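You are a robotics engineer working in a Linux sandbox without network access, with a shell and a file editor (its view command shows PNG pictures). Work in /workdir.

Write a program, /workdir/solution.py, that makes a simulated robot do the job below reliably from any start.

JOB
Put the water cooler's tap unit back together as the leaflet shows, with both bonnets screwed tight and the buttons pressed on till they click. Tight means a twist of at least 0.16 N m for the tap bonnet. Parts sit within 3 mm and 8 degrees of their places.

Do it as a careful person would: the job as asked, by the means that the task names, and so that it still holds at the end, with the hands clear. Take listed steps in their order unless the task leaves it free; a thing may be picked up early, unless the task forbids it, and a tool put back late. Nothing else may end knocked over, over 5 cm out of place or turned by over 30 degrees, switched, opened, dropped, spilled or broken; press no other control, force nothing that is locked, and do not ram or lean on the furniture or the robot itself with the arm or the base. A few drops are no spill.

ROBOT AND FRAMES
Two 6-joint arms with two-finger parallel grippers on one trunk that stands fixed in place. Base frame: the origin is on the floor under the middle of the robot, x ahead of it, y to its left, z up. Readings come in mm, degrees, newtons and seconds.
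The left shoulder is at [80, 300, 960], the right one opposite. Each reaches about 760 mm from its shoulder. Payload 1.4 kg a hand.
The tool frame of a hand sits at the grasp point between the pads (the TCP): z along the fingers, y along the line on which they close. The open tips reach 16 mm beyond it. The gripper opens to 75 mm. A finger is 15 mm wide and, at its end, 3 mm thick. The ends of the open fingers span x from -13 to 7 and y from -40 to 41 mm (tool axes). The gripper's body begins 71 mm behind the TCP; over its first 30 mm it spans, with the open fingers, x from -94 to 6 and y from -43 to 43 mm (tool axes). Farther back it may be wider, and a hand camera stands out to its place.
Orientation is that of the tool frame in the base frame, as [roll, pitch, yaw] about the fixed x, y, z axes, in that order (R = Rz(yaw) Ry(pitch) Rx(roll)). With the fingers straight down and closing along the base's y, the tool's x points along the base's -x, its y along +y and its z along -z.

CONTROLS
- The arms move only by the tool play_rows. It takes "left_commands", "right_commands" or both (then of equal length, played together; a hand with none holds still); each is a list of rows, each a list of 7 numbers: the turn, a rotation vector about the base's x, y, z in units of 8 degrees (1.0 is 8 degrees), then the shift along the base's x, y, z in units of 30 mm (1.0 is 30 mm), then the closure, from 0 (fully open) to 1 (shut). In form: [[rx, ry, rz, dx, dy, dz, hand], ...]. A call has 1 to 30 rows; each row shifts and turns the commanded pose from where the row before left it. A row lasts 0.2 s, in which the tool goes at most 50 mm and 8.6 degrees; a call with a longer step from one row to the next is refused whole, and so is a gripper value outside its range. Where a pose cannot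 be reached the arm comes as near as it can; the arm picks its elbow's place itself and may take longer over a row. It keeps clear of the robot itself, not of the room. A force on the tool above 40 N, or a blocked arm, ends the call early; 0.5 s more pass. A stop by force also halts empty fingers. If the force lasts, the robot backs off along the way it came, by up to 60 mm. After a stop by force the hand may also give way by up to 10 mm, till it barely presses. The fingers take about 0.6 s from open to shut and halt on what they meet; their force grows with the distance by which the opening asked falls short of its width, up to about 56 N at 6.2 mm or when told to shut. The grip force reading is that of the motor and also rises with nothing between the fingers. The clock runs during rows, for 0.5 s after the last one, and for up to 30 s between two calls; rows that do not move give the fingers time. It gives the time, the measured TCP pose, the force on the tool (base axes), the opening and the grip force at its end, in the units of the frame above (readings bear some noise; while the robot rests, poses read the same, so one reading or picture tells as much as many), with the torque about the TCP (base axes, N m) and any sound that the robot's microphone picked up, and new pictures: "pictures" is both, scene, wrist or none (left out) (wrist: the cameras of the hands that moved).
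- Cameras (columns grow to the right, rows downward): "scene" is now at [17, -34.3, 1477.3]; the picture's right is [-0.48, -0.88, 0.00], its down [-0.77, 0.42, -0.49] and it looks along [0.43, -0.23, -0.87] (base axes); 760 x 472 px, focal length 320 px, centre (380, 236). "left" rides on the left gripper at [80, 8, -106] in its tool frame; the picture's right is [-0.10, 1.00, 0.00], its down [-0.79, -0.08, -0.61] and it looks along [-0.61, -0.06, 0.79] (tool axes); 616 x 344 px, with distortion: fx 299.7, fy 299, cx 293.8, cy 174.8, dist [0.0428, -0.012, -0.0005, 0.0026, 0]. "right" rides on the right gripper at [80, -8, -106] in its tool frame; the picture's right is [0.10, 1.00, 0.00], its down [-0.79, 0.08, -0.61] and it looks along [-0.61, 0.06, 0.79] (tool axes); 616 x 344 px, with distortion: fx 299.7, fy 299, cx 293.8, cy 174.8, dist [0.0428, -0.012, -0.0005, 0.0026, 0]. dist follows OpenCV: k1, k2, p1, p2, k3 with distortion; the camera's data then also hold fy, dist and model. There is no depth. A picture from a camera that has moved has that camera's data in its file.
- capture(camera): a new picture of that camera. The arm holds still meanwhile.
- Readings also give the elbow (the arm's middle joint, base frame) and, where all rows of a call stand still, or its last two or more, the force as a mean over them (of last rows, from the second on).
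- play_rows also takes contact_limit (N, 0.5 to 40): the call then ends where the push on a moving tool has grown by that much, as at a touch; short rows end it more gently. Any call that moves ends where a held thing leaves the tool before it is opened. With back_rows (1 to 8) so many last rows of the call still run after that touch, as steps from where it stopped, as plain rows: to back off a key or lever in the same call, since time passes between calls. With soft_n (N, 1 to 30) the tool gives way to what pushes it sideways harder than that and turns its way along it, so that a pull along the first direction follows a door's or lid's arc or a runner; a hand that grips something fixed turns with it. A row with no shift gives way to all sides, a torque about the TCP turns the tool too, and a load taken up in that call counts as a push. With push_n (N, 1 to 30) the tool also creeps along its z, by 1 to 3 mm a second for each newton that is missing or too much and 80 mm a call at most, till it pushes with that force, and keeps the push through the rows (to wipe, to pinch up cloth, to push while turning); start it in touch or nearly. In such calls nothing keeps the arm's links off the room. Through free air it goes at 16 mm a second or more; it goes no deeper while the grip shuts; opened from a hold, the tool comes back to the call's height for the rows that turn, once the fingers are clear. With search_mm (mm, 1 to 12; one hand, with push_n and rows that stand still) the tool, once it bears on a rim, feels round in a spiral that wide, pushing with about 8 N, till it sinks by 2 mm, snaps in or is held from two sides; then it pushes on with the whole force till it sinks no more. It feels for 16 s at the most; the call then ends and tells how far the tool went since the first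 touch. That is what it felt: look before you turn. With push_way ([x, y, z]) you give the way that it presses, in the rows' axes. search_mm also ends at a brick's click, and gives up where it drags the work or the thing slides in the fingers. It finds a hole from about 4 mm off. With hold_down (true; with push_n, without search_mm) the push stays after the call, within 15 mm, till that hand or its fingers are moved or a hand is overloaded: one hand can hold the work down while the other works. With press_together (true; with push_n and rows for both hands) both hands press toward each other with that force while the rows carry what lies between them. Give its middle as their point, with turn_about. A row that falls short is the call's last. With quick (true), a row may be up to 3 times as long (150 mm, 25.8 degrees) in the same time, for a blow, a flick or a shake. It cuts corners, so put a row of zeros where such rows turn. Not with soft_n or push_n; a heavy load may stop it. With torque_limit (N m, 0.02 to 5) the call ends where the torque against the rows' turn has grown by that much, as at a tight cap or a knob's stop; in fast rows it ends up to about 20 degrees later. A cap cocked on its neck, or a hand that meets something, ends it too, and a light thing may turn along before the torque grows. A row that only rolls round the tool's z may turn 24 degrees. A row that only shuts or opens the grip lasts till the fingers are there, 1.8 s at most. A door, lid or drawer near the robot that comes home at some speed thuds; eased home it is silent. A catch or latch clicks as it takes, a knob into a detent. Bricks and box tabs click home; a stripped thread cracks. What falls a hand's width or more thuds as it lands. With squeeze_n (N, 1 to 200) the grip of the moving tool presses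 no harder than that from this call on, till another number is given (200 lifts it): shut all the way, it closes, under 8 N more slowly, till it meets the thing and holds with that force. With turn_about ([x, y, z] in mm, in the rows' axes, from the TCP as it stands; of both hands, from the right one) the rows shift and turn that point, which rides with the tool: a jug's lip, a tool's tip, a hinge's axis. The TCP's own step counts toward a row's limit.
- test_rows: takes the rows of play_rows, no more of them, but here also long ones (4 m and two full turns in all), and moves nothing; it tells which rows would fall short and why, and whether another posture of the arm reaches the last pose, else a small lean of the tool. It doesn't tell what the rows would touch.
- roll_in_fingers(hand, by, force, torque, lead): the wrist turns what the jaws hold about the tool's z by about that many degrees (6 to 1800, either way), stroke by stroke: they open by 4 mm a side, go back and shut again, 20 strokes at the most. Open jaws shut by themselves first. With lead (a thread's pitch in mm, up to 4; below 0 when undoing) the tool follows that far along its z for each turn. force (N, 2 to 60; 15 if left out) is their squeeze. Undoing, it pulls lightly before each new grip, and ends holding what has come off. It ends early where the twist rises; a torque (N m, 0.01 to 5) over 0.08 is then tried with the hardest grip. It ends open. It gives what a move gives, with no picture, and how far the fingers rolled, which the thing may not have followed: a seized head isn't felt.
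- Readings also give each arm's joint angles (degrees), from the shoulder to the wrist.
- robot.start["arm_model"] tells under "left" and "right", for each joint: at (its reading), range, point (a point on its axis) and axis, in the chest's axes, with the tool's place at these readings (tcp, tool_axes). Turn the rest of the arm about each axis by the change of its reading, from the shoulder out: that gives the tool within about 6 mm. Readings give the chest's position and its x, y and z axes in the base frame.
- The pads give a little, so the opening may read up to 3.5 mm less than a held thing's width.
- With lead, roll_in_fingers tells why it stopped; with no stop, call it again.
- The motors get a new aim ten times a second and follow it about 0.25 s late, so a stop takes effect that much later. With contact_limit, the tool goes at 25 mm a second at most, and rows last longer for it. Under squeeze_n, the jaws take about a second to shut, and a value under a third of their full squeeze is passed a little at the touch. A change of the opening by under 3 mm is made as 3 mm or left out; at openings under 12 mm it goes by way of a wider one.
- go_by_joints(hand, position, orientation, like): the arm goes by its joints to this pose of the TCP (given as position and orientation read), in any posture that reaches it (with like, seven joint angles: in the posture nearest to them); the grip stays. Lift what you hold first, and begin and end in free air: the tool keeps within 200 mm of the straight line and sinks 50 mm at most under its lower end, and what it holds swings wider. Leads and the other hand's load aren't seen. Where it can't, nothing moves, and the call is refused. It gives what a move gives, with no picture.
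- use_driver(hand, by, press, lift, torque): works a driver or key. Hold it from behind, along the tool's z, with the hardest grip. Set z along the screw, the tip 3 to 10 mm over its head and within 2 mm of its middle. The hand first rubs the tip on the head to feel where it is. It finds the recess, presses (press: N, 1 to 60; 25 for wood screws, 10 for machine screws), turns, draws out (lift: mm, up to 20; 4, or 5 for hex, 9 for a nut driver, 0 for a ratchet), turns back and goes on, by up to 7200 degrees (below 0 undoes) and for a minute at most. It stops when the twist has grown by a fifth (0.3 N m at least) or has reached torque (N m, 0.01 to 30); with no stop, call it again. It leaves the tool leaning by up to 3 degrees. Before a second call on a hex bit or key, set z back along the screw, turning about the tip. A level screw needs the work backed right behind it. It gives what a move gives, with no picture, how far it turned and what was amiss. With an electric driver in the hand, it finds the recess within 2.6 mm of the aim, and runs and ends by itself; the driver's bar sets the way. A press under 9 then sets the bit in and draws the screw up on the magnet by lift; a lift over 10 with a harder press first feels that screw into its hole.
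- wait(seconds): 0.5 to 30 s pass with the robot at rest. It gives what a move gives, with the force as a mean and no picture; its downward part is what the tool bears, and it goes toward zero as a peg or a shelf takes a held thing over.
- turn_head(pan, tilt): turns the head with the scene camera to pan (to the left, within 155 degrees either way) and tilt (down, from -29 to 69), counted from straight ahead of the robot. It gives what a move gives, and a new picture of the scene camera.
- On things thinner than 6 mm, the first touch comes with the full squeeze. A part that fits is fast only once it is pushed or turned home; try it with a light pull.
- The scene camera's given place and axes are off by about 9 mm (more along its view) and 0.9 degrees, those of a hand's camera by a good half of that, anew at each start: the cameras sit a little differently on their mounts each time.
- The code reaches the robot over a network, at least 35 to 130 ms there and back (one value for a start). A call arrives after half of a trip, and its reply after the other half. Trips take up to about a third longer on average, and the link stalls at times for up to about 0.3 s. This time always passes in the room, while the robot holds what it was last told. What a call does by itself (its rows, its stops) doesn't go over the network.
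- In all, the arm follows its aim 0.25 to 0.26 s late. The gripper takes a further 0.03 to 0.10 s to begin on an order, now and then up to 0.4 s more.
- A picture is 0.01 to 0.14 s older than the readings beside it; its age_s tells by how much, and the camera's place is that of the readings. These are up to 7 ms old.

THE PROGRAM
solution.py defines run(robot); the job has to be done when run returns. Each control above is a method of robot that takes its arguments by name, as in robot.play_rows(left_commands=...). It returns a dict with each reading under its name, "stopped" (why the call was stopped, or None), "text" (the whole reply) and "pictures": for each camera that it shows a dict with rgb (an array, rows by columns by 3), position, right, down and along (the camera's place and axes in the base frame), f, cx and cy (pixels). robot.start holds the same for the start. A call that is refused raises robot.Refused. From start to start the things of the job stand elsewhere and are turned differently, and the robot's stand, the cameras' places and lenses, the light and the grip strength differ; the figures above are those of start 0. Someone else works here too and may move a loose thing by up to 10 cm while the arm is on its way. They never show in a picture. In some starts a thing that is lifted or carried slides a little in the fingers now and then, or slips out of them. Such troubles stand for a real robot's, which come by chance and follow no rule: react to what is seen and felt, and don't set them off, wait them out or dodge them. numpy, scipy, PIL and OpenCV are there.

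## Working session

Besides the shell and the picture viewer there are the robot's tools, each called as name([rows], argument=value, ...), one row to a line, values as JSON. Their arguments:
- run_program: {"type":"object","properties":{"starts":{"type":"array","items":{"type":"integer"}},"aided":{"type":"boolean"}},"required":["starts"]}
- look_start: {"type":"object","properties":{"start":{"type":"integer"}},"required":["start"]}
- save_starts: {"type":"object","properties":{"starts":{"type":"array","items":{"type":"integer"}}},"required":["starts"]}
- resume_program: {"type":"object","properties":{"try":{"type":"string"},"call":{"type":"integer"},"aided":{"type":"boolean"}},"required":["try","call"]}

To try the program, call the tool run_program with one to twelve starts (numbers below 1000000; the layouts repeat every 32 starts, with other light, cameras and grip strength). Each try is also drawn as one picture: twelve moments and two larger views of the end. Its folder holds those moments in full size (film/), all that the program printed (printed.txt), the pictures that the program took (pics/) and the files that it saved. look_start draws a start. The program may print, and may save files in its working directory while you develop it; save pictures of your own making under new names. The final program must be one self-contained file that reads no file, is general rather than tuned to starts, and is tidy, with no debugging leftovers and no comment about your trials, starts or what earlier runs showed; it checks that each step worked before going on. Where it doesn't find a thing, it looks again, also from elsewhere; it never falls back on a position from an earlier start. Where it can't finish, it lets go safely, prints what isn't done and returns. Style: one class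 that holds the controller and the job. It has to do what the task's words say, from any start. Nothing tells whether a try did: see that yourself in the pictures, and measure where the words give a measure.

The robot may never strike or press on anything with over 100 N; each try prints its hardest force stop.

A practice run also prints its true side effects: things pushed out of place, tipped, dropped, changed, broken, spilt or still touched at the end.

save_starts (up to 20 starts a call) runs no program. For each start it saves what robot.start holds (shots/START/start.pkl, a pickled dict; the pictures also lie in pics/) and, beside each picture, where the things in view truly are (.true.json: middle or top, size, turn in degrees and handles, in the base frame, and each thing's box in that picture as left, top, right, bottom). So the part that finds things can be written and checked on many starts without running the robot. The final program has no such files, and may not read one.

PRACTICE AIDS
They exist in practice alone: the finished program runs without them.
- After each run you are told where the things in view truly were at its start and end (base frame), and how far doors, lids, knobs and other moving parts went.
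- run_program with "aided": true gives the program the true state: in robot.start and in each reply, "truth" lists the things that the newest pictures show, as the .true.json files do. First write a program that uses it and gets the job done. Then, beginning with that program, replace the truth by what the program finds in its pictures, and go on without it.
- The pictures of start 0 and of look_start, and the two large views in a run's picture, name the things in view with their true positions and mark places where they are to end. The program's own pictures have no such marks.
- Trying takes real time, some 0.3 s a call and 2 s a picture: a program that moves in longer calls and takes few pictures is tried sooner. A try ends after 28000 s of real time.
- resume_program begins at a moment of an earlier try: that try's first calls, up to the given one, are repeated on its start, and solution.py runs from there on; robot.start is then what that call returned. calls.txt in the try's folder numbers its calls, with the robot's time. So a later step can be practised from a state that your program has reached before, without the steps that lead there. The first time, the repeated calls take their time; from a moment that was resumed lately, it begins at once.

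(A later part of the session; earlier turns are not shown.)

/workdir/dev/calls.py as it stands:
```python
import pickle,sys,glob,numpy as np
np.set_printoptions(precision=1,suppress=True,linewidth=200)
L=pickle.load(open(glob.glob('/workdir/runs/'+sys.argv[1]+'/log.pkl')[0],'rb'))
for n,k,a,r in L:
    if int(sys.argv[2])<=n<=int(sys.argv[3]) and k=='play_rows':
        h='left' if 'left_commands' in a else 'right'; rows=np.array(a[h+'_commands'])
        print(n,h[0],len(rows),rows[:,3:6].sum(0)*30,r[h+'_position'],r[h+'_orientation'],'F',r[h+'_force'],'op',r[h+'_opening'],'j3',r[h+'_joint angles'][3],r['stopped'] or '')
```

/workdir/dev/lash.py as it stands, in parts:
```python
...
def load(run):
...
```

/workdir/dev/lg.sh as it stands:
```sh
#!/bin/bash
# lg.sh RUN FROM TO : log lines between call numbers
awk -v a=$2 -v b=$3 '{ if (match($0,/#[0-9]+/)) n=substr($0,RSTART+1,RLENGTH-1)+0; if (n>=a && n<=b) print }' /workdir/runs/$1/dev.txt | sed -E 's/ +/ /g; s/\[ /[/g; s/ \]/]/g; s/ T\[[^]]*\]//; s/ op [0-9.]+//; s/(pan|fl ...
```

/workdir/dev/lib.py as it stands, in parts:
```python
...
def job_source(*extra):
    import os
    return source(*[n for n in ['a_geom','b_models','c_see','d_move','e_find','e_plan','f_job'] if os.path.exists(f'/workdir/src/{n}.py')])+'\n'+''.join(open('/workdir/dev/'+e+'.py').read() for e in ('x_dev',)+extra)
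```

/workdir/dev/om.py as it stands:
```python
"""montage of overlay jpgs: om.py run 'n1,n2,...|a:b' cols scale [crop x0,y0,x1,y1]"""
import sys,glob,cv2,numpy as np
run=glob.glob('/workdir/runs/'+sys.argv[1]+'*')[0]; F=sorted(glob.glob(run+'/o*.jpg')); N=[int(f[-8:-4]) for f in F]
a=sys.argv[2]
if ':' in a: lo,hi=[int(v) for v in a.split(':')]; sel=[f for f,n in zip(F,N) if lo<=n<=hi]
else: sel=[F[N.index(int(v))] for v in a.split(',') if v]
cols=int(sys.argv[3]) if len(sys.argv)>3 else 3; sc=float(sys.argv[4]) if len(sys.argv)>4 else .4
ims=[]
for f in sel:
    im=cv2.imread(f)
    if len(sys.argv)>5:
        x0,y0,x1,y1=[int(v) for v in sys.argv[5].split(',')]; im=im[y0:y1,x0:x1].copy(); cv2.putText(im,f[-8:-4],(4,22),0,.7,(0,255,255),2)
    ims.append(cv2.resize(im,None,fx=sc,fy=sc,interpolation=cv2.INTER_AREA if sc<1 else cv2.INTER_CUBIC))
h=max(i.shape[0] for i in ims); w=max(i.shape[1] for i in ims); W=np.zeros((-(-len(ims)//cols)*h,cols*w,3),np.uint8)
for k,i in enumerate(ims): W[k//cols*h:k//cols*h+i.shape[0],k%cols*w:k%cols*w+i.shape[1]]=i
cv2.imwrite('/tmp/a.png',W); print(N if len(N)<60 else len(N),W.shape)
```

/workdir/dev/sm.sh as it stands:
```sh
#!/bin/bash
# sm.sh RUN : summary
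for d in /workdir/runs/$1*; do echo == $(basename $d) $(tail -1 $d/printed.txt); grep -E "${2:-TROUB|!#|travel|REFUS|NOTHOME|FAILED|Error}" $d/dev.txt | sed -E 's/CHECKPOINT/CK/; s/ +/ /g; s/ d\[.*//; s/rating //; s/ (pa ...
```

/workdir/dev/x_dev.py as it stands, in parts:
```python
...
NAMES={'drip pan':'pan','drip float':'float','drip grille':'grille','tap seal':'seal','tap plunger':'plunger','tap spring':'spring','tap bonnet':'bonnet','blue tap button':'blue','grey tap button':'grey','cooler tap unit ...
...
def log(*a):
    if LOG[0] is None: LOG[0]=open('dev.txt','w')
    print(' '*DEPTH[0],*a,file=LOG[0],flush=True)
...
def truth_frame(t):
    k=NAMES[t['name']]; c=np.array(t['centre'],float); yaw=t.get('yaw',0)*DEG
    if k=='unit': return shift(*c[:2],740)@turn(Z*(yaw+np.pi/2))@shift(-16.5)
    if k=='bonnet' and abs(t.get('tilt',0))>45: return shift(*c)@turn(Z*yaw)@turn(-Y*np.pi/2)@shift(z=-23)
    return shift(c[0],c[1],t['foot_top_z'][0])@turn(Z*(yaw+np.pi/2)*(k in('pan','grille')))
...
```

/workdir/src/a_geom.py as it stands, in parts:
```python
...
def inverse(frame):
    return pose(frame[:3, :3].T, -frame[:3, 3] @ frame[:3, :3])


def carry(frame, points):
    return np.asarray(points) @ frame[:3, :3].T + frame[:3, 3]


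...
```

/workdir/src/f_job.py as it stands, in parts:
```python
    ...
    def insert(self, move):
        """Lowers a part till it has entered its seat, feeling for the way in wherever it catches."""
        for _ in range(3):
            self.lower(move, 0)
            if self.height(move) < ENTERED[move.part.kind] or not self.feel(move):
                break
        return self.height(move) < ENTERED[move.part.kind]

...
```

run_program(starts=[71,77,69,92,89], aided=true)

```text
start 71: the program ran to its end; ended at 2547 s after 1559 calls; force stops 0; side effects: none; picture: runs/033_start71/film.png
truly, at the start (base frame, mm): tap seal middle [282.0, 137.0, 751.0], turned -93.0 degrees; tap plunger middle [284.0, 66.0, 766.0], turned -11.0 degrees; tap spring middle [308.0, 2.0, 748.0], turned 158.0 degrees; tap seal middle [258.0, -328.0, 751.0], turned 96.0 degrees; tap plunger middle [472.0, -152.0, 766.0], turned 60.0 degrees; tap spring middle [380.0, -349.0, 748.0], turned 129.0 degrees; drip pan middle [208.0, 64.0, 752.0], turned -85.0 degrees; drip float middle [306.0, -385.0, 752.0], turned 165.0 degrees; drip grille middle [236.0, -125.0, 755.0], turned -87.0 degrees; tap bonnet middle [390.0, 302.0, 757.0], turned -164.0 degrees; blue tap button middle [314.0, 239.0, 748.0], turned -27.0 degrees; tap bonnet middle [526.0, -268.0, 757.0], turned -66.0 degrees; grey tap button middle [424.0, -277.0, 748.0], turned 78.0 degrees; cooler tap unit middle [410.0, -20.0, 829.0], turned -90.0 degrees; tap unit leaflet middle [594.0, -20.0, 973.0], turned -90.0 degrees
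truly, at the end (base frame, mm): tap plunger middle [392.0, 32.0, 943.0], turned -34.0 degrees; tap plunger middle [392.0, -72.0, 943.0], turned 45.0 degrees; drip pan middle [392.0, -20.0, 764.0], turned -90.0 degrees; drip grille middle [392.0, -20.0, 775.0], turned 90.0 degrees; tap bonnet middle [392.0, 32.0, 932.0], turned 129.0 degrees; blue tap button middle [392.0, 32.0, 970.0], turned -47.0 degrees; tap bonnet middle [392.0, -72.0, 932.0], turned -97.0 degrees; grey tap button middle [392.0, -72.0, 970.0], turned 59.0 degrees; cup tube middle [258.0, -515.0, 805.0], turned -90.0 degrees; cup tube middle [402.0, -515.0, 805.0], turned -90.0 degrees; yellow plug middle [239.0, 477.0, 745.0], turned -90.0 degrees; yellow plug middle [239.0, 573.0, 745.0], turned -90.0 degrees; green plug middle [236.0, 637.0, 745.0], turned -90.0 degrees; yellow lead middle [118.0, 525.0, 743.0]; top plate middle [245.0, -800.0, 761.0], turned -90.0 degrees; cup collector base middle [410.0, -800.0, 824.0], turned -90.0 degrees
Trouble: the pan slipped out
Trouble: the grille slipped out
Trouble: the grille slipped out
The tap unit is assembled.
calls 1559 cpu 192

start 77: the program ran to its end; ended at 2904 s after 1809 calls; force stops 0; side effects: none; picture: runs/033_start77/film.png
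truly, at the start (base frame, mm): tap seal middle [294.0, 161.0, 751.0], turned 107.0 degrees; tap plunger middle [340.0, 359.0, 766.0], turned -88.0 degrees; tap spring middle [313.0, 201.0, 748.0], turned 58.0 degrees; tap seal middle [384.0, -110.0, 751.0], turned -95.0 degrees; tap plunger middle [318.0, -293.0, 766.0], turned 20.0 degrees; tap spring middle [331.0, -203.0, 748.0], turned -22.0 degrees; drip pan middle [231.0, 274.0, 752.0], turned -85.0 degrees; drip float middle [331.0, -118.0, 752.0], turned 54.0 degrees; drip grille middle [235.0, -75.0, 755.0], turned -90.0 degrees; tap bonnet middle [270.0, 88.0, 757.0], turned -161.0 degrees; blue tap button middle [412.0, 292.0, 748.0], turned -41.0 degrees; tap bonnet middle [507.0, -367.0, 757.0], turned 96.0 degrees; grey tap button middle [265.0, -206.0, 748.0], turned -19.0 degrees; cooler tap unit middle [410.0, 30.0, 829.0], turned -90.0 degrees; tap unit leaflet middle [594.0, 30.0, 973.0], turned -90.0 degrees; cup tube middle [258.0, -465.0, 805.0], turned -90.0 degrees
truly, at the end (base frame, mm): drip pan middle [387.0, 29.0, 764.0], turned -87.0 degrees; drip grille middle [387.0, 28.0, 775.0], turned -87.0 degrees; tap bonnet middle [384.0, 81.0, 932.0], turned -126.0 degrees; blue tap button middle [384.0, 81.0, 970.0], turned -60.0 degrees; tap bonnet middle [390.0, -23.0, 932.0], turned 92.0 degrees; grey tap button middle [390.0, -22.0, 970.0], turned 5.0 degrees; cup tube middle [258.0, -465.0, 805.0], turned -90.0 degrees; cup tube middle [402.0, -465.0, 805.0], turned -90.0 degrees; yellow plug middle [239.0, 527.0, 745.0], turned -90.0 degrees; yellow plug middle [239.0, 623.0, 745.0], turned -90.0 degrees; green plug middle [237.0, 687.0, 745.0], turned -90.0 degrees; yellow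 lead middle [118.0, 575.0, 743.0]; top plate middle [245.0, -750.0, 761.0], turned -90.0 degrees; cup collector base middle [410.0, -750.0, 824.0], turned -90.0 degrees; cup collector leaflet middle [594.0, -750.0, 973.0], turned -90.0 degrees
Trouble: the grille did not go home
Trouble: the grille did not go home
Trouble: the hand did not reach the bonnet
Trouble: the hand did not get clear
Trouble: the hand with the bonnet pushes the unit
The tap unit is assembled.
calls 1809 cpu 246

start 69: the program ran to its end; ended at 2112 s after 1299 calls; force stops 0; side effects: none; picture: runs/033_start69/film.png
truly, at the start (base frame, mm): tap plunger middle [367.0, 177.0, 766.0], turned -30.0 degrees; tap spring middle [371.0, 278.0, 748.0], turned 115.0 degrees; tap seal middle [418.0, -218.0, 751.0], turned 115.0 degrees; tap plunger middle [463.0, -163.0, 766.0], turned 124.0 degrees; tap spring middle [575.0, -334.0, 748.0], turned -3.0 degrees; drip pan middle [238.0, 104.0, 752.0], turned 105.0 degrees; drip float middle [414.0, -174.0, 752.0], turned -179.0 degrees; drip grille middle [235.0, -125.0, 755.0], turned -90.0 degrees; tap bonnet middle [455.0, 235.0, 757.0], turned 86.0 degrees; blue tap button middle [415.0, 326.0, 748.0], turned -79.0 degrees; tap bonnet middle [517.0, -286.0, 757.0], turned 70.0 degrees; grey tap button middle [404.0, -411.0, 748.0], turned 37.0 degrees; cooler tap unit middle [410.0, -20.0, 829.0], turned -90.0 degrees; tap unit leaflet middle [592.0, -17.0, 973.0], turned -91.0 degrees; cup tube middle [258.0, -515.0, 805.0], turned -90.0 degrees; cup tube middle [402.0, -515.0, 805.0], turned -90.0 degrees
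truly, at the end (base frame, mm): tap plunger middle [390.0, 32.0, 943.0], turned -45.0 degrees; tap plunger middle [390.0, -72.0, 943.0], turned 111.0 degrees; drip pan middle [390.0, -21.0, 764.0], turned 90.0 degrees; drip grille middle [389.0, -21.0, 775.0], turned -90.0 degrees; tap bonnet middle [391.0, -72.0, 932.0], turned 151.0 degrees; blue tap button middle [390.0, 32.0, 970.0], turned -117.0 degrees; tap bonnet middle [390.0, 32.0, 932.0], turned -118.0 degrees; grey tap button middle [390.0, -72.0, 970.0], turned 129.0 degrees; cup tube middle [258.0, -515.0, 805.0], turned -90.0 degrees; cup tube middle [402.0, -515.0, 805.0], turned -90.0 degrees; yellow plug middle [239.0, 477.0, 745.0], turned -90.0 degrees; yellow plug middle [239.0, 573.0, 745.0], turned -90.0 degrees; green plug middle [236.0, 637.0, 745.0], turned -90.0 degrees; yellow lead middle [118.0, 525.0, 743.0]; top plate middle [245.0, -800.0, 761.0], turned -90.0 degrees; cup collector base middle [410.0, -800.0, 824.0], turned -90.0 degrees
Trouble: the spring did not go home
Trouble: the spring has moved
The tap unit is assembled.
calls 1299 cpu 133

start 92: the program ran to its end; ended at 1987 s after 1183 calls; force stops 0; side effects: none; picture: runs/033_start92/film.png
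truly, at the start (base frame, mm): tap seal middle [302.0, -78.0, 751.0], turned -45.0 degrees; tap plunger middle [378.0, 269.0, 766.0], turned 56.0 degrees; tap spring middle [426.0, 389.0, 748.0], turned 39.0 degrees; tap seal middle [316.0, -203.0, 751.0], turned -133.0 degrees; tap plunger middle [386.0, -171.0, 766.0], turned -170.0 degrees; tap spring middle [455.0, -183.0, 748.0], turned 22.0 degrees; drip pan middle [261.0, 266.0, 752.0], turned -46.0 degrees; drip float middle [366.0, -119.0, 752.0], turned 166.0 degrees; drip grille middle [235.0, -75.0, 755.0], turned -90.0 degrees; tap bonnet middle [460.0, 323.0, 757.0], turned 122.0 degrees; blue tap button middle [383.0, 392.0, 748.0], turned -65.0 degrees; tap bonnet middle [342.0, -296.0, 757.0], turned -66.0 degrees; grey tap button middle [470.0, -248.0, 748.0], turned 112.0 degrees; cooler tap unit middle [410.0, 30.0, 829.0], turned -90.0 degrees; tap unit leaflet middle [594.0, 30.0, 973.0], turned -90.0 degrees; cup tube middle [258.0, -465.0, 805.0], turned -90.0 degrees
truly, at the end (base frame, mm): tap plunger middle [391.0, -22.0, 943.0], turned 27.0 degrees; tap plunger middle [388.0, 82.0, 943.0], turned -141.0 degrees; drip pan middle [389.0, 29.0, 764.0], turned -89.0 degrees; drip grille middle [389.0, 29.0, 775.0], turned 92.0 degrees; tap bonnet middle [390.0, -22.0, 932.0], turned 176.0 degrees; blue tap button middle [388.0, 82.0, 970.0], turned -103.0 degrees; tap bonnet middle [388.0, 82.0, 932.0], turned -109.0 degrees; grey tap button middle [391.0, -22.0, 970.0], turned 147.0 degrees; cup tube middle [258.0, -465.0, 805.0], turned -90.0 degrees; cup tube middle [402.0, -465.0, 805.0], turned -90.0 degrees; yellow plug middle [239.0, 527.0, 745.0], turned -90.0 degrees; yellow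 plug middle [239.0, 623.0, 745.0], turned -90.0 degrees; green plug middle [237.0, 687.0, 745.0], turned -90.0 degrees; yellow lead middle [118.0, 575.0, 743.0]; top plate middle [245.0, -750.0, 761.0], turned -90.0 degrees; cup collector base middle [410.0, -750.0, 824.0], turned -90.0 degrees
The tap unit is assembled.
calls 1183 cpu 128

start 89: the program ran to its end; ended at 2017 s after 1605 calls; force stops 0; side effects: none; picture: runs/033_start89/film.png
truly, at the start (base frame, mm): tap seal middle [314.0, 181.0, 751.0], turned -154.0 degrees; tap spring middle [429.0, 167.0, 748.0], turned 76.0 degrees; tap seal middle [412.0, -199.0, 751.0], turned -97.0 degrees; tap plunger middle [342.0, -187.0, 766.0], turned -101.0 degrees; tap spring middle [601.0, -125.0, 748.0], turned 160.0 degrees; drip pan middle [374.0, 160.0, 752.0], turned -91.0 degrees; drip float middle [458.0, -44.0, 752.0], turned 80.0 degrees; drip grille middle [385.0, -75.0, 755.0], turned -90.0 degrees; tap bonnet middle [512.0, 234.0, 763.0], turned 4.0 degrees; blue tap button middle [620.0, 190.0, 748.0], turned -113.0 degrees; tap bonnet middle [469.0, -287.0, 757.0], turned 156.0 degrees; grey tap button middle [494.0, -172.0, 748.0], turned -167.0 degrees; cup tube middle [408.0, -465.0, 805.0], turned -90.0 degrees; cup tube middle [552.0, -465.0, 805.0], turned -90.0 degrees; cooler tap unit middle [560.0, 30.0, 829.0], turned -90.0 degrees; top plate middle [395.0, -750.0, 761.0], turned -90.0 degrees
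truly, at the end (base frame, mm): tap seal middle [314.0, 181.0, 751.0], turned -154.0 degrees; tap plunger middle [552.0, 312.0, 766.0], turned 22.0 degrees; tap spring middle [429.0, 167.0, 748.0], turned 76.0 degrees; tap seal middle [412.0, -199.0, 751.0], turned -96.0 degrees; tap plunger middle [361.0, -195.0, 747.0], turned -64.0 degrees; drip pan middle [542.0, 30.0, 764.0], turned -90.0 degrees; drip float middle [542.0, 31.0, 768.0], turned 102.0 degrees; drip grille middle [387.0, -5.0, 753.0], turned -108.0 degrees; tap bonnet middle [512.0, 234.0, 763.0], turned 4.0 degrees; blue tap button middle [620.0, 190.0, 748.0], turned -113.0 degrees; tap bonnet middle [469.0, -287.0, 757.0], turned 156.0 degrees; grey tap button middle [494.0, -172.0, 748.0], turned -167.0 degrees; cup tube middle [408.0, -465.0, 805.0], turned -90.0 degrees; yellow plug middle [389.0, 527.0, 745.0], turned -90.0 degrees; yellow lead middle [268.0, 575.0, 743.0]; yellow plug middle [389.0, 623.0, 745.0], turned -90.0 degrees
Trouble: the hand did not reach the grille
Trouble: the grille has moved
Trouble: the grille did not go home
Trouble: the grille did not go home
Trouble: the grille did not go home
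Trouble: the grille slipped out
Trouble: the hand with the grille pushes the unit
Trouble: the hand with the grille pushes the unit
Trouble: the grille did not go home
Trouble: the grille slipped out
Trouble: the grille did not go home
Trouble: the grille did not go home
Trouble: the grille did not go home
Trouble: the grille did not go home
Not done: grille, seal, seal, plunger, plunger, spring, spring, bonnet, bonnet, blue button, grey button
calls 1605 cpu 260
```

```bash
cd /workdir; dev/sm.sh 033_start89 "TROUB|!#|travel|REFUS|HOME|FAILED|Error|PLAN|CHECKP" | head -90
```

```text
== 033_start89 calls 1605 cpu 260
 CK pan0 call 0 t 0.0 cpu 1
 PLAN pan 0 right grasp 17 lean 20 18.2 to [-1.4 0. 21.2] [-0.3 -0. 1. ] 1s
 HOME pan behind [-0.5 0. ] above [2.5 1.5] 
 CK float0 call 133 t 264.6 cpu 43
 PLAN float 0 left grasp 6 lean 48 18.2 to [-0.3 0. 18.7] [-0.2 -0. 1. ] 1s
 HOME float behind [0.7 0.9] above [0.1 0.2]
 CK grille0 call 200 t 351.1 cpu 52
 PLAN grille 0 right grasp 30 lean -20 10.7 to [-1.2 0. 38.8] [-0.3 0. 1. ] 1s
 TROUBLE #220 the hand did not reach the grille
 PLAN grille 0 right grasp 21 lean -20 7.3 to [-1.2 0. 38.8] [-0.3 -0. 1. ] 2s
 TROUBLE #226 the grille has moved
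 PLAN grille 0 left grasp 30 lean -20 13.4 to [-1.2 0. 38.8] [-0.3 -0. 1. ] 1s
 NOTHOME grille behind [1.4 2.1] above [2.9 3.5]
 NOTHOME grille behind [1.2 1.6] above [3.1 3.1]
 NOTHOME grille behind [2.1 2.6] above [1.7 1.8]
 NOTHOME grille behind [1.5 1.5] above [2.7 4. ]
 TROUBLE #369 the grille did not go home
 PLAN grille 0 left grasp 30 lean -20 8.6 to [-1.2 0. 38.8] [-0.3 -0. 1. ] 2s
 NOTHOME grille behind [0.8 1.8] above [3.2 3.1]
 NOTHOME grille behind [1.9 3. ] above [1.7 1.7]
 NOTHOME grille behind [2.3 3.3] above [1.3 2.3]
 NOTHOME grille behind [1.7 2.7] above [2.4 2.9]
 TROUBLE #524 the grille did not go home
 PLAN grille 0 right grasp 29 lean -35 10.6 to [-1.2 0. 38.8] [-0.3 0. 1. ] 2s
 NOTHOME grille behind [2.5 1.6] above [3.6 3. ]
 NOTHOME grille behind [2.2 1.3] above [4.5 3.5]
 NOTHOME grille behind [2.1 1.4] above [5.2 3.5]
 NOTHOME grille behind [2.3 1.6] above [5.4 3.4]
 TROUBLE #683 the grille did not go home
 PLAN grille 0 right grasp 30 lean -20 7.7 to [-1.2 0. 38.8] [-0.3 -0. 1. ] 3s
 !#706 stopped in row 4 (right hand): the held thing left the tool; the commanded pose is now the measured one
 TROUBLE #706 the grille slipped out
 PLAN grille 0 left grasp 30 lean -20 4.7 to [-1.2 0. 38.8] [-0.3 0. 1. ] 3s
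 NOTHOME grille behind [1.5 1.4] above [2.5 3.9]
 TROUBLE #773 the hand with the grille pushes the unit
 PLAN grille 0 left grasp 30 lean -20 -0.1 to [-1.2 0. 38.8] [-0.3 -0. 1. ] 3s
 TROUBLE #820 the hand with the grille pushes the unit
 PLAN grille 0 left grasp 30 lean -20 -4.9 to [-1.2 0. 38.8] [-0.3 -0. 1. ] 3s
 NOTHOME grille behind [1.3 2. ] above [1.5 2.4]
 NOTHOME grille behind [2.1 2.8] above [1.8 2.3]
 NOTHOME grille behind [1.9 2.3] above [2.4 3.6]
 NOTHOME grille behind [1.9 2.5] above [2.2 3.2]
 TROUBLE #970 the grille did not go home
 PLAN grille 0 left grasp 30 lean -20 -9.8 to [-1.2 0. 38.8] [-0.3 -0. 1. ] 3s
 !#1003 stopped in row 21 (left hand): the held thing left the tool; the commanded pose is now the measured on
 TROUBLE #1004 the grille slipped out
 PLAN grille 0 left grasp 30 lean -20 -9.7 to [-1.2 0. 38.8] [-0.3 0. 1. ] 3s
 NOTHOME grille behind [1.9 1.7] above [2.2 4.3]
 NOTHOME grille behind [1.8 1.9] above [2.4 4. ]
 NOTHOME grille behind [1.6 1.9] above [2.8 3. ]
 NOTHOME grille behind [1.9 2.8] above [2.2 2.6]
 TROUBLE #1150 the grille did not go home
 PLAN grille 0 left grasp 30 lean -20 -15.1 to [-1.2 0. 38.8] [-0.3 -0. 1. ] 3s
 NOTHOME grille behind [2.1 2.3] above [1.6 2.7]
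 NOTHOME grille behind [1.9 2. ] above [2.4 3.2]
 NOTHOME grille behind [1.9 2.4] above [2.1 3.6]
 NOTHOME grille behind [2.1 2.9] above [1.8 1.5]
 TROUBLE #1298 the grille did not go home
 PLAN grille 0 left grasp 30 lean -20 -20.0 to [-1.2 0. 38.8] [-0.3 -0. 1. ] 3s
 NOTHOME grille behind [1.8 2.5] above [2.1 3.7]
 NOTHOME grille behind [1.6 1.7] above [2.1 3.9]
 NOTHOME grille behind [2. 2.3] above [2.2 4.1]
 NOTHOME grille behind [1.5 2.6] above [2.5 1.8]
 TROUBLE #1440 the grille did not go home
 PLAN grille 0 left grasp 30 lean -20 -24.8 to [-1.2 0. 38.8] [-0.3 0. 1. ] 3s
 NOTHOME grille behind [0.9 1.9] above [3.4 3.7]
 NOTHOME grille behind [1.8 2.4] above [2.2 2.7]
 NOTHOME grille behind [2.1 2.6] above [1.6 1.7]
 NOTHOME grille behind [2. 3.1] above [1.7 1.6]
 TROUBLE #1588 the grille did not go home
 FAILED grille 0
```

View /workdir/runs/033_start89/film.png

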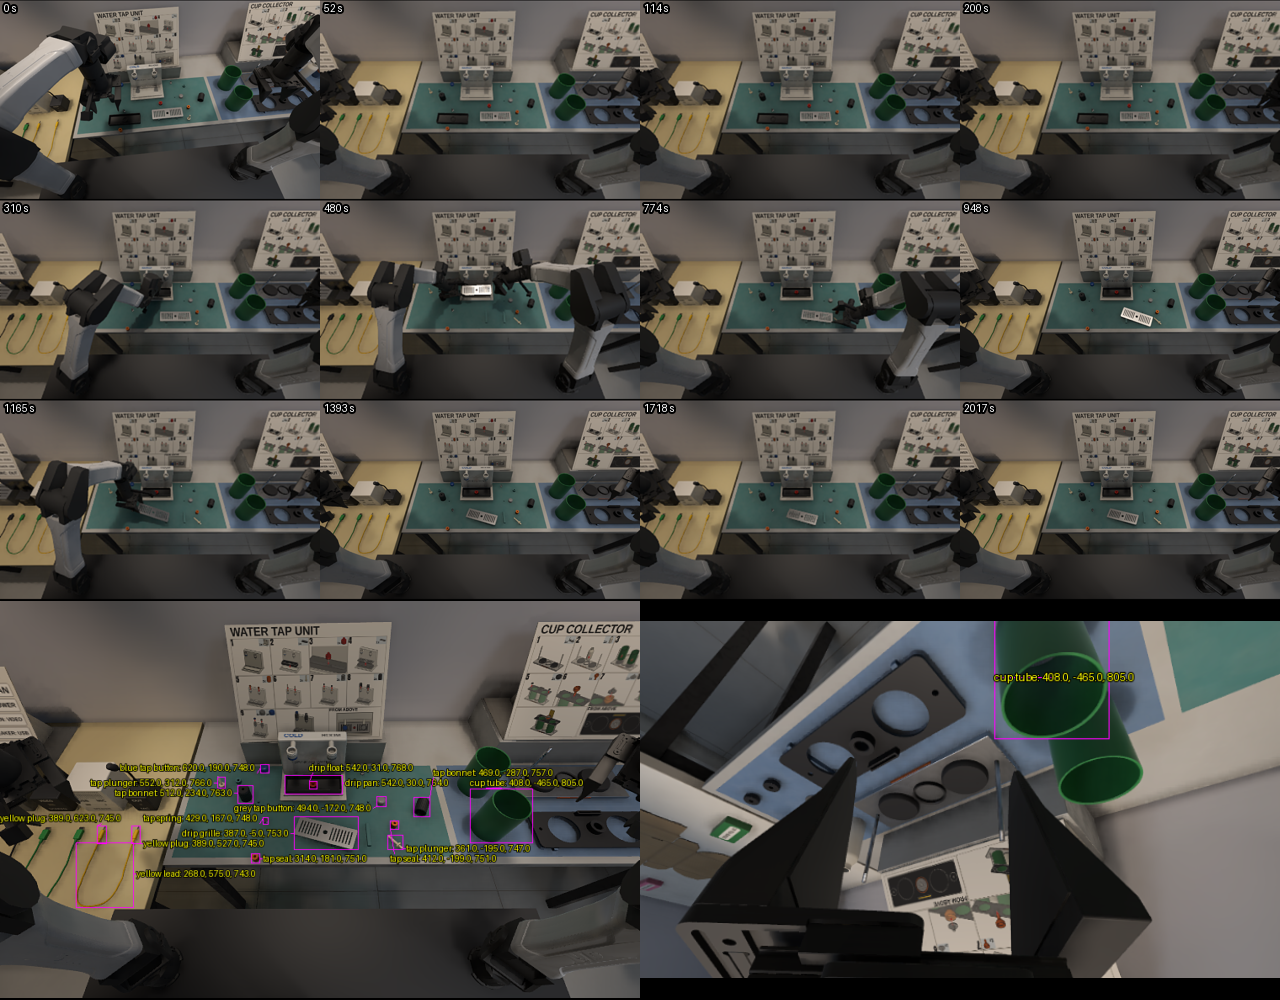

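```bash
cd /workdir && dev/lg.sh 033_start89 200 330 160
```

```text
 #200 L un81 pa14 fl97 fl86 R un83 pa70 fl33 fl57 @unit [-0.9 -1.3 14.9] ax[-1.8 0.1] y0.0 d[0.2 -2.2 -1.3] t0
 INSTALLED float 0
 CHECKPOINT grille0 call 200 t 351.1 cpu 52
 PLAN grille 0 right grasp 30 lean -20 rating 10.7 to [-1.2 0. 38.8] [-0.3 0. 1.] 1s
 > take #203
 #206 R un99 gr99 @mat [-159.5 -103. 10.] ax[0. 0.] y-0.5 d[-0.9 1.1 -0.5] t0
 #208 R un99 gr93 @mat [-159.5 -103.1 10.] ax[0. 0.] y-0.5 d[-0.9 1. -0.5] t0
 settle 5 [-3.6 0.1 -0. -1.8 -11.6 -10.7] FAIL
 #215 R un99 gr81 @mat [-160.4 -107.2 9.9] ax[0. 0.] y-0.5 d[-1.7 -2.3 -0.6] t0
 settle 5 [0.4 -0.2 -0.3 1.7 3.1 2.7] FAIL
 TROUBLE #220 the hand did not reach the grille
 PLAN grille 0 right grasp 21 lean -20 rating 7.3 to [-1.2 0. 38.8] [-0.3 -0. 1.] 2s
 > take #223
 #226 R un94 gr18 gr99 @mat [-159.2 -116.3 9.9] ax[0. 0.] y-8.9 d[-1.5 0.8 -0.6] t0
 TROUBLE #226 the grille has moved
 PLAN grille 0 left grasp 30 lean -20 rating 13.4 to [-1.2 0. 38.8] [-0.3 -0. 1.] 1s
 > take #227
 #231 L un96 gr99 @mat [-158.7 -116.8 10.] ax[0. 0.] y-8.9 d[-1.2 0.3 -0.5] t0
 settle 1 [0. 0. -0. 0.8 -0.6 0.7] 
 #234 L un96 gr99 @mat [-158.6 -116.9 10.] ax[0. 0.] y-8.8 d[-1.2 0.2 -0.5] t0
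 settle 1 [-0.1 -0.1 0.1 0.2 0.5 0.2] 
 #237 L un95 gr99 @mat [-158.7 -116.9 10.1] ax[0. 0.] y-8.8 d[-1.3 0.2 -0.4] t0
 settle 2 [0.8 0.2 -0.2 -0.3 0.1 0.3] 
 #243 L un95 gr99 @left [-162.4 -106.6 51.6] ax[1.4 -1.2] y-8.2 d[-0.9 0.4 1.1] t2
 > mate #243
 #246 L un66 un71 gr96 @left [-4.3 1. 65.3] ax[-16.9 1.6] y1.3 d[0.8 0.1 0.6] t17
 #251 L un73 un77 gr99 R un80 gr82 @left [-1.7 -0.6 50.4] ax[-17.4 1.9] y1.6 d[1.4 -0.4 -0.3] t18
 settle 3 [-0.2 -0.2 -0.2 0.3 -0.5 -0.] 
 #256 L un71 un77 gr99 R un80 gr83 @left [-1.7 -2.2 51.1] ax[-17.5 2.5] y1.4 d[1.5 -0. 0.4] t18
 > slot_in #256
 nudge #257 [0. 0.7 -0.1 -3.5 0.5 -3.1] h 7.1 F[0.7 0.1 -0.6]
 nudge #258 [-0.3 -0.3 -0.1 0.1 -0.4 -0.2] h 2.8 F[-0.4 0.2 0.3]
 nudge #259 [-0.2 -0.2 -0.2 -0.7 -0. -1.4] h 1.6 F[-0.1 0.8 0.6]
 nudge #260 [-0.2 -0.1 0.1 -0.8 2.9 -1.6] h 1.8 F[-0.4 -1.1 -1.1]
 settle 1 [0.2 0.1 0.3 -1.7 0.3 -2.4] FAIL
 nudge #262 [0.7 0.1 0.2 -1.4 0.4 -1.3] h 1.5 F[-0.4 0.9 0.2]
 settle 1 [0.7 -0.1 0.2 -0.9 0.3 -1.7] FAIL
 nudge #264 [0.4 0.5 0.1 -1.5 0.9 -2.2] h 2.4 F[1.2 0.5 -0.7]
 settle 1 [0.4 0.4 0.2 -0.9 0.8 -1.8] FAIL
 > tuck #266
 #268 L un72 un75 gr99 R un81 gr88 @left [0.2 2.5 40.7] ax[-18.1 -0.1] y0.4 d[1.2 0.5 -0.] t18
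 settle 2 [0.3 0.2 -0.4 -3.5 -1.8 -0.3] FAIL
 #272 L un70 un77 gr98 R un83 gr89 @left [-0.9 1.7 41.1] ax[-17.9 0.1] y0.4 d[1.2 0.7 -0.7] t18
 settle 2 [0.5 -0. -0.1 -4.3 -0.3 -1.3] FAIL
 #276 L un72 un77 gr98 R un79 gr90 @left [-1.8 0.1 42.] ax[-17.7 0.1] y0.2 d[1.4 0.1 -0.7] t18
 NOTHOME grille behind [1.4 2.1] above [2.9 3.5] @unit [-2.2 -0.8 11.9] ax[0. 0.] y-0.1 d[-0.7 -1.8 -0.1] t0
 #279 L un76 gr99 R un75 gr87 @left [-2.1 1.2 48.6] ax[-17.6 -0.1] y0.1 d[1.1 1.2 -0.2] t18
 settle 5 [0.2 -0.9 -0.2 -1. 0.7 0.9] 
 #286 L un63 un71 gr98 R un83 gr82 @left [-0.4 -3.5 51.] ax[-16.8 2.9] y1.6 d[0.8 0.7 -0.7] t17
 settle 3 [-0.1 -0.8 0.2 0.1 0.3 -0.8] 
 > slot_in #289
 nudge #290 [-0.1 -0.6 0.1 -0.9 0.5 -1.7] h 7.0 F[-0.4 0.4 -0.8]
 nudge #291 [-0.1 -0.7 0.1 -0.9 0.5 -0.7] h 3.2 F[-0.5 0.1 -0.3]
 nudge #292 [-0.2 -0.8 0.1 -0.4 0.1 -1.3] h 1.5 F[-0.8 -0.2 -1.4]
 nudge #293 [-0.2 -0.7 0.2 -0.6 2.8 -1.6] h 1.8 F[0. -0.5 -1.3]
 settle 1 [-0.1 -0.8 -0. -1.7 0.9 -2.] FAIL
 nudge #295 [0.7 -0.7 -0. -1.6 0.4 -1.7] h 1.9 F[1. 0.1 -1.8]
 settle 1 [0.6 -0.7 0.1 -1.5 1.2 -2.] FAIL
 nudge #297 [0.4 -0.4 -0.1 -1.3 1.2 -2.2] h 2.4 F[-0.4 -0.6 -1.6]
 settle 1 [0.3 -0.1 0.2 -1.3 1.2 -1.6] FAIL
 > tuck #299
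 #301 L un74 un76 gr98 R un80 gr90 @left [0.2 1.7 39.7] ax[-17.5 -0.3] y0.4 d[1.3 0.7 0.] t18
 settle 2 [0.1 -0.5 -0.2 -3.5 -1.4 -0.5] FAIL
 #305 L un76 gr98 R un80 gr89 @left [-1.1 1.4 40.3] ax[-17.3 -0.2] y0.1 d[1. 0.4 -0.4] t18
 settle 2 [0.2 -0.9 -0.2 -4.4 -1.2 -2.] FAIL
 #309 L un73 un76 gr99 R un77 gr91 @left [-2. 0.9 41.6] ax[-16.9 -0.] y0.1 d[1.2 0.9 -0.1] t17
 NOTHOME grille behind [1.2 1.6] above [3.1 3.1] @unit [-2.2 -0.8 11.9] ax[0. 0.] y-0.1 d[-0.7 -1.8 -0.1] t0
 #312 L un74 un79 gr99 R un79 gr73 @left [-2.9 1.2 48.1] ax[-16.8 0.] y0.1 d[0.3 1.2 -0.6] t17
 settle 6 [-0.9 -0.5 -0. 0.7 0.3 0.5] 
 #320 L un67 un77 gr98 R un80 gr83 @left [-1.2 -3.2 50.1] ax[-17.4 1.7] y1.2 d[1. 0.9 -0.6] t18
 settle 2 [0. -0.7 0.1 0.1 -0.4 -0.1] 
 > slot_in #322
 nudge #323 [-0. -0.6 0.1 -0.4 -0.5 0.6] h 4.0 F[-0.4 0.1 -0.2]
 nudge #324 [-0. -0.5 0.1 -1.3 -0.4 -1.8] h 2.0 F[0. 0.1 -0.4]
 nudge #325 [0.2 -0.5 0.2 -0.8 0.2 -1.4] h 1.6 F[-0.6 -0.2 0.1]
 nudge #326 [0.2 -0.5 0.3 -1.7 1.4 -2.] h 2.2 F[0.5 -1.1 -1.2]
 settle 1 [0.2 -0.4 0.2 -1.8 1.1 -1.7] FAIL
 nudge #328 [1.2 -0.5 0.3 -1.9 1. -1.8] h 2.0 F[0. -0.1 -1.5]
 settle 1 [0.8 -0.4 0.2 -1.6 1.4 -1.2] FAIL
 nudge #330 [0.4 0.1 0.1 -1. 1. -2.2] h 2.4 F[2.1 -0.2 -1.5]
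 settle 1 [0.4 0.2 0.1 -0.8 1. -1.7] FAIL
```

```bash
cd /workdir && export OMP_NUM_THREADS=1 OPENBLAS_NUM_THREADS=1; cat > dev/rel.py <<'E'
"""true places relative to the true unit, per run"""
import sys
sys.path.insert(0,'/workdir/dev'); from lib import *
exec(job_source())
np.set_printoptions(precision=2)
for run in sorted(glob.glob('/workdir/runs/%s*'%sys.argv[1])):
    L=pickle.load(open(run+'/log.pkl','rb')); R={}
    for n,k,a,r in L:
        T=r.get('truth') or []
        U=[t for t in T if t['name']=='cooler tap unit']
        if not U or k!='capture': continue
        F=inverse(truth_frame(U[0]))
        for t in T:
            name=NAMES.get(t['name'])
            if name in('pan','grille','float','plunger','bonnet'):
                c=carry(F,t['centre'])
                if abs(c[0])<4 and abs(t.get('tilt',0))<1.5 and abs(c[2]-{'pan':24,'grille':35,'float':28,'plunger':203,'bonnet':192}[name])<1.6: R.setdefault(name+('L' if c[1]>20 else 'R' if c[1]<-20 else ''),[]).append(c)
    print(os.path.basename(run),*['%s%s'%(k[:2]+k[-1],np.mean(v,0)) for k,v in sorted(R.items())])
print(U)
E
python3 dev/rel.py 033 | cut -c1-330; grep -h -E "plunger@unit|bonnet@unit" runs/033_start71/dev.txt | grep -o "d\[.*\]" | tail -30 | tr '\n' ' '
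```

```text
033_start69 boL[ -0.18  51.99 192.03] boR[  0.29 -51.96 192.08] flt[-2.26 -0.94 28.  ] gre[-1.55 -1.06 35.  ] pan[-1.28 -0.8  24.  ] plL[ -0.14  51.96 203.05] plR[ -0.   -52.02 203.  ]
033_start71 boL[ -0.5   52.   192.03] boR[ -0.5  -52.   192.07] flt[-0.54  0.92 28.  ] gre[-0.46  0.05 35.  ] pan[-0.51  0.19 24.  ] plL[ -0.25  52.03 203.01] plR[ -0.29 -52.02 203.  ]
033_start77 boL[  0.06  52.05 192.02] boR[ -1.16 -51.89 192.07] flt[-0.6   0.14 28.  ] gre[ 0.27 -0.96 35.  ] pan[-0.83  0.19 24.  ] plL[ -0.63  52.08 203.01] plR[ -0.04 -52.36 203.01]
033_start89 flt[-1.97  0.91 28.  ] pan[-1.39  0.7  24.  ]
033_start92 boL[ -1.07  51.46 192.03] boR[ -0.3  -52.71 192.08] flt[-1.66 -0.77 28.  ] gre[-0.76 -1.2  35.01] pan[-1.31 -1.06 24.  ] plL[ -0.11  51.59 203.04] plR[ -0.23 -52.16 203.03]
[]
d[0.1 0.4 0.8] d[0.  0.3 0.4] d[-0.   0.3  0.9] d[-0.   0.3  0.3] d[-0.   0.3  0.8] d[-0.1  0.3  0.3] d[-0.2  0.3  0.8] d[0.3 0.3 0.4] d[0.3 0.3 0.4] d[0.2 0.3 0.4] d[-0.4 -0.6 -0.5] d[ 0.7 -0.4 -0.2] d[ 0.7 -0.3  0. ] d[ 0.6 -0.3 -0.1] d[ 0.6 -0.2  0.6] d[ 0.6 -0.2  0.1] d[ 0.6 -0.2  0.6] d[ 0.6 -0.2  0.2] d[ 0.6 -0.2 -0.3] d[ 0.6 -0.2  0.2] d[ 0.6 -0.2  0.7] d[ 0.6 -0.3  0.2] d[ 0.6 -0.3  0.7] d[ 0.6 -0.3  0.2] d[ 0.6 -0.3  0.6] d[ 0.8 -0.2  0.4] d[ 0.7 -0.2  0.3] d[ 0.6 -0.2  0.1] d[ 1.3 -0.8 -0.3] d[ 1.6 -0.5 -0.4] 
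```

```bash
cd /workdir && dev/lg.sh 033_start89 0 60 160 | head -30; rm -f /tmp/a.png; python3 dev/om.py 033_start89 206,208,215,226 2 0.6; python3 dev/calls.py 033_start89 207 215 | cut -c1-220
```

```text
 CHECKPOINT pan0 call 0 t 0.0 cpu 1
 > calibrate #3
 > calibrate #8
 locate 9 blue button [(3.1, [620.0, 190.0, 748.0]), (0.5, [507.0, 233.0, 748.0])]
 locate 9 seal [(2.6, [315.0, 180.0, 751.0]), (2.3, [411.0, -200.0, 751.0])]
 locate 9 seal [(2.3, [411.0, -200.0, 751.0]), (0.8, [454.0, -46.0, 751.0])]
 locate 9 float [(2.5, [457.0, -45.0, 752.0])]
 locate 9 grille [(2.0, [385.0, -76.0, 754.0]), (0.7, [647.0, 288.0, 754.0])]
 locate 9 pan [(2.8, [373.0, 160.0, 752.0]), (0.9, [308.0, 165.0, 752.0])]
 locate 9 bonnet [(2.6, [468.0, -288.0, 757.0])]
 confirm True ['0.98', '0.98', '0.98', '0.86', '0.82', '0.49'] @mat [-95.6 -307.9 17.4] ax[52.4 -23.2] y-23.9 d[-0.6 -0.8 0.4] t90
 locate 10 bonnet []
 locate 10 plunger [(2.7, [552.0, 311.0, 766.0]), (2.5, [342.0, -189.0, 766.0])]
 locate 10 plunger [(2.5, [342.0, -189.0, 766.0])]
 locate 10 grey button [(2.2, [494.0, -173.0, 748.0]), (0.6, [315.0, 413.0, 748.0])]
 locate 10 spring [(2.4, [429.0, 167.0, 749.0]), (2.3, [601.0, -127.0, 749.0])]
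 locate 10 spring [(2.3, [601.0, -127.0, 749.0])]
 > hunt #33
 locate 13 bonnet []
 locate 16 bonnet []
 locate 19 bonnet []
 locate 22 bonnet [(0.5, [516.0, 239.0, 757.0])]
 confirm True ['0.94', '0.94', '0.77', '0.52', '0.50', '0.46'] @mat [-30.8 203.9 0.] ax[0. 0.] y-0.7 d[0.1 -0.5 0.] t0
 PLAN pan 0 right grasp 17 lean 20 rating 18.2 to [-1.4 0. 21.2] [-0.3 -0. 1.] 1s
513 (826, 1478, 3)
207 r 8 [ -2.8  11.1 -42.3] [382.8, -150.5, 806.4] [178.7, -23.6, 92.5] F [0.0, 0.0, 0.5] op 68.0 j3 120.8 
209 r 4 [ -0.2   1.4 -22.2] [387.3, -141.4, 797.9] [177.5, -26.7, 92.9] F [-1.0, 2.5, 6.1] op 67.9 j3 121.4 
210 r 4 [-2.5 -1.9 -2.6] [386.3, -139.2, 796.8] [178.8, -27.3, 92.3] F [0.0, 1.1, 5.0] op 68.0 j3 120.7 
211 r 4 [-0.2 -0.6 -2.4] [385.1, -138.0, 796.1] [179.8, -27.6, 92.5] F [0.6, 0.3, 6.5] op 68.0 j3 119.8 
212 r 4 [ 3.4 -0.7  2.6] [387.3, -137.9, 796.2] [178.7, -27.5, 92.8] F [1.4, 2.1, 5.4] op 67.9 j3 120.2 
213 r 4 [-2.6 -1.6 -1.8] [387.8, -137.5, 795.7] [178.2, -27.2, 92.8] F [1.1, 3.0, 7.0] op 67.9 j3 120.7 
214 r 4 [-4.  -1.5 -2.2] [384.5, -137.4, 795.4] [178.4, -27.2, 92.7] F [0.6, 2.6, 7.7] op 68.0 j3 121.4 
```

View /tmp/a.png

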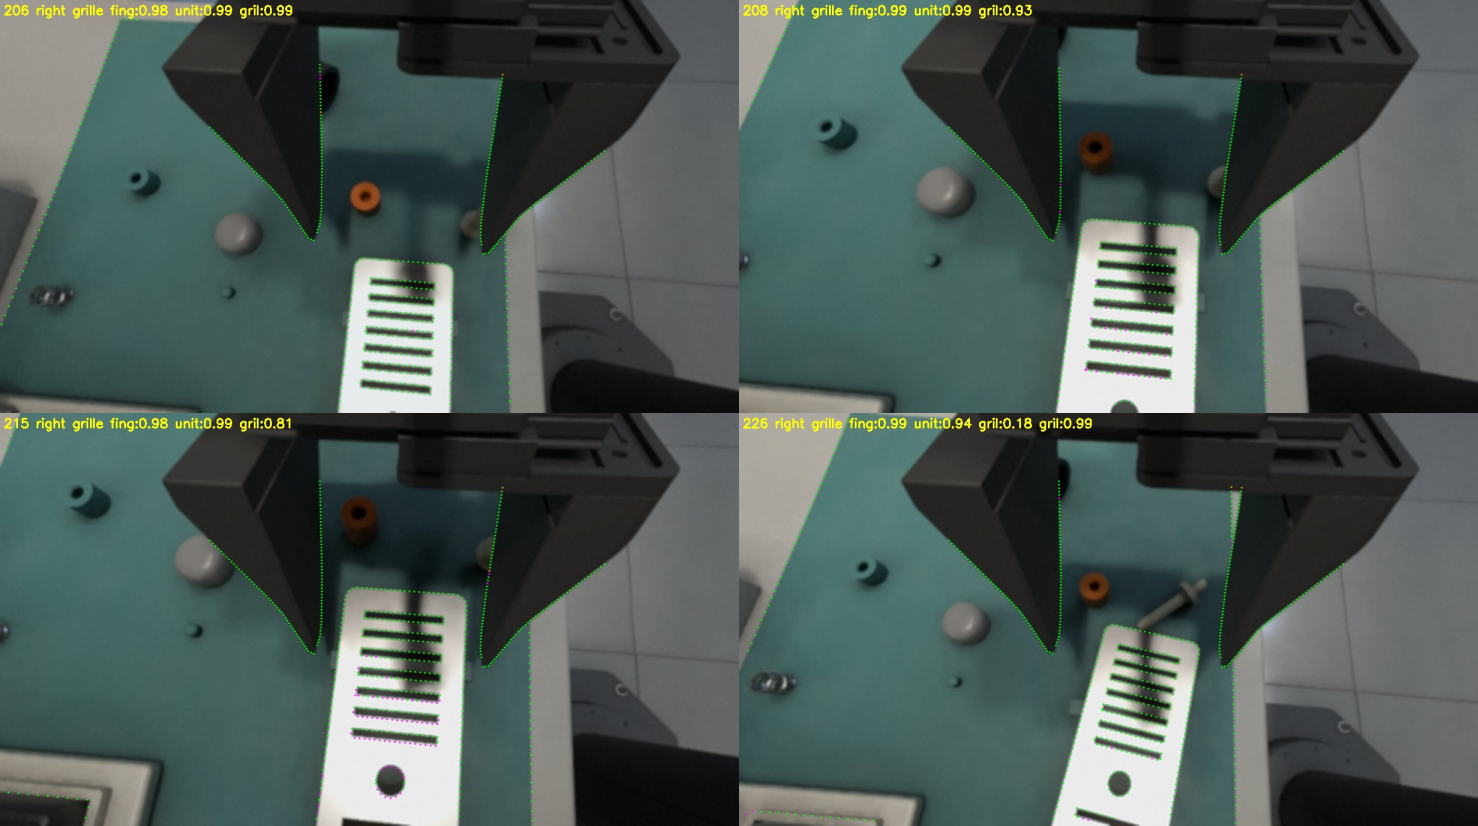

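```bash
cd /workdir && dev/sm.sh 033_start77 "TROUB|!#|travel|REFUS|HOME|FAILED|Error|PLAN|CHECKP" | sed -n '2,200p' | grep -v -E "HOME (seal|plunger)|CK" | cut -c1-100
```

```text
 PLAN pan None left grasp 27 lean -20 23.7 to [-140. 260. 0.] [0. 0. 1.] 1s
 PLAN pan 0 right grasp 31 lean 45 18.2 to [-1.4 0. 21.2] [-0.3 0. 1. ] 1s
 NOTHOME pan behind [-1.5 -0.9] above [5.4 2.2] 
 NOTHOME pan behind [-1.5 -0.9] above [5.3 2.6] 
 HOME pan behind [-1. -0.7] above [1.9 1.9] 
 PLAN float 0 left grasp 4 lean 35 15.6 to [-0.5 0. 19.4] [-0.3 0. 1. ] 1s
 HOME float behind [-0.5 -0.5] above [-0.3 -0.3]
 PLAN grille None left grasp 32 lean 20 19.7 to [-140. 260. 0.] [0. 0. 1.] 2s
 PLAN grille 0 left grasp 21 lean -20 12.1 to [-2. 0. 40.9] [-0.4 -0. 0.9] 1s
 travel left 22 NONE [383.8 -27.1 828.3] 5s
 travel left 11 7 [383.8 -27.1 828.3] 2s
 NOTHOME grille behind [ 1.2 -0.3] above [4.8 3.4]
 NOTHOME grille behind [0.3 0.1] above [4.8 3.5]
 NOTHOME grille behind [1.8 0.8] above [3.9 3.1]
 NOTHOME grille behind [2.4 1.7] above [1.5 1.2]
 TROUBLE #449 the grille did not go home
 travel left 22 NONE [295. 331.2 800.3] 5s
 travel left 11 5 [295. 331.2 800.3] 2s
 PLAN grille 0 left grasp 30 lean -20 11.2 to [-1.2 0. 38.8] [-0.3 0. 1. ] 1s
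 NOTHOME grille behind [1.3 3.7] above [ 3.7 -0.8]
 NOTHOME grille behind [0.2 1. ] above [4. 4.1]
 NOTHOME grille behind [-0.3 0.5] above [4.7 4.4]
 NOTHOME grille behind [0.7 1.8] above [4. 4.6]
 TROUBLE #601 the grille did not go home
 PLAN grille 0 left grasp 21 lean -20 7.3 to [-2. 0. 40.9] [-0.4 0. 0.9] 2s
 travel left 22 NONE [382.2 -27.7 829.4] 6s
 travel left 11 7 [382.2 -27.7 829.4] 1s
 NOTHOME grille behind [-1.3 -1.3] above [3.9 4. ]
 NOTHOME grille behind [-0.1 -0.8] above [4.9 3.8]
 HOME grille behind [-3. 0.4] above [3.6 3. ]
 travel left 22 12 [ 295.4 494.6 1033.4] 4s
 PLAN seal 1 right grasp 5 lean 42 22.5 to [ -0. 52.1 166. ] [0. 0. 1.] 1s
 PLAN seal -1 right grasp 5 lean 42 22.5 to [ -0. -52.1 166. ] [0. 0. 1.] 1s
 PLAN plunger 1 left grasp 6 lean 48 23.7 to [ -0. 52.1 177. ] [0. 0. 1.] 1s
 PLAN plunger -1 left grasp 4 lean 35 23.6 to [ 0. -52.1 177. ] [0. 0. 1.] 1s
 PLAN spring 1 left grasp 5 lean 42 20.8 to [ 0. 52.1 192. ] [0. 0. 1.] 1s
 HOME spring behind [0.5 0.2] above [-0.3 -0.4]
 PLAN spring -1 left grasp 5 lean 42 20.6 to [ 0. -52.1 192. ] [0. 0. 1.] 1s
 HOME spring behind [1.8 1.6] above [2.3 2.1]
 PLAN bonnet 1 right grasp 5 lean 90 22.4 to [ 0. 52.1 169. ] [0. 0. 1.] 1s
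 HOME bonnet behind [-0.1 -0.1] above [6. 6.]
 !#1300 stopped in row 11 (right hand): the torque grew by the amount asked; the commanded pose is n
 !#1311 stopped in row 6 (right hand): the torque grew by the amount asked; the commanded pose is no
 PLAN bonnet None right grasp 24 lean 0 20.4 to [-163. 40. 17.4] [ 1. -0. 0.] 1s
 TROUBLE #1329 the hand did not reach the bonnet
 PLAN bonnet None right grasp 24 lean 0 20.0 to [-163. 40. 17.4] [1. 0. 0.] 1s
 TROUBLE #1358 the hand did not get clear
 PLAN bonnet -1 left grasp 5 lean 90 18.3 to [ 0. -52.1 169. ] [0. 0. 1.] 1s
 TROUBLE #1396 the hand with the bonnet pushes the unit
 PLAN bonnet -1 left grasp 5 lean 90 17.9 to [ -0. -52.1 169. ] [0. 0. 1.] 1s
 NOTHOME bonnet behind [0.6 0.6] above [16.5 16.4]
 HOME bonnet behind [-0.6 -0.6] above [5.8 5.8]
 !#1704 stopped in row 27 (left hand): the torque grew by the amount asked; the commanded pose is no
 !#1712 stopped in row 3 (left hand): the torque grew by the amount asked; the commanded pose is now
 PLAN blue button 1 left grasp 5 lean 42 22.9 to [ 0. 52.1 221.3] [0. 0. 1.] 1s
 !#1755 heard: snap
 HOME button behind [0.5 0.3] above [0.7 0.6]
 PLAN grey button -1 left grasp 5 lean 42 23.1 to [ 0. -52.1 221.3] [0. 0. 1.] 1s
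 !#1799 heard: snap
 HOME button behind [0.5 0.6] above [0.5 0.4]
```

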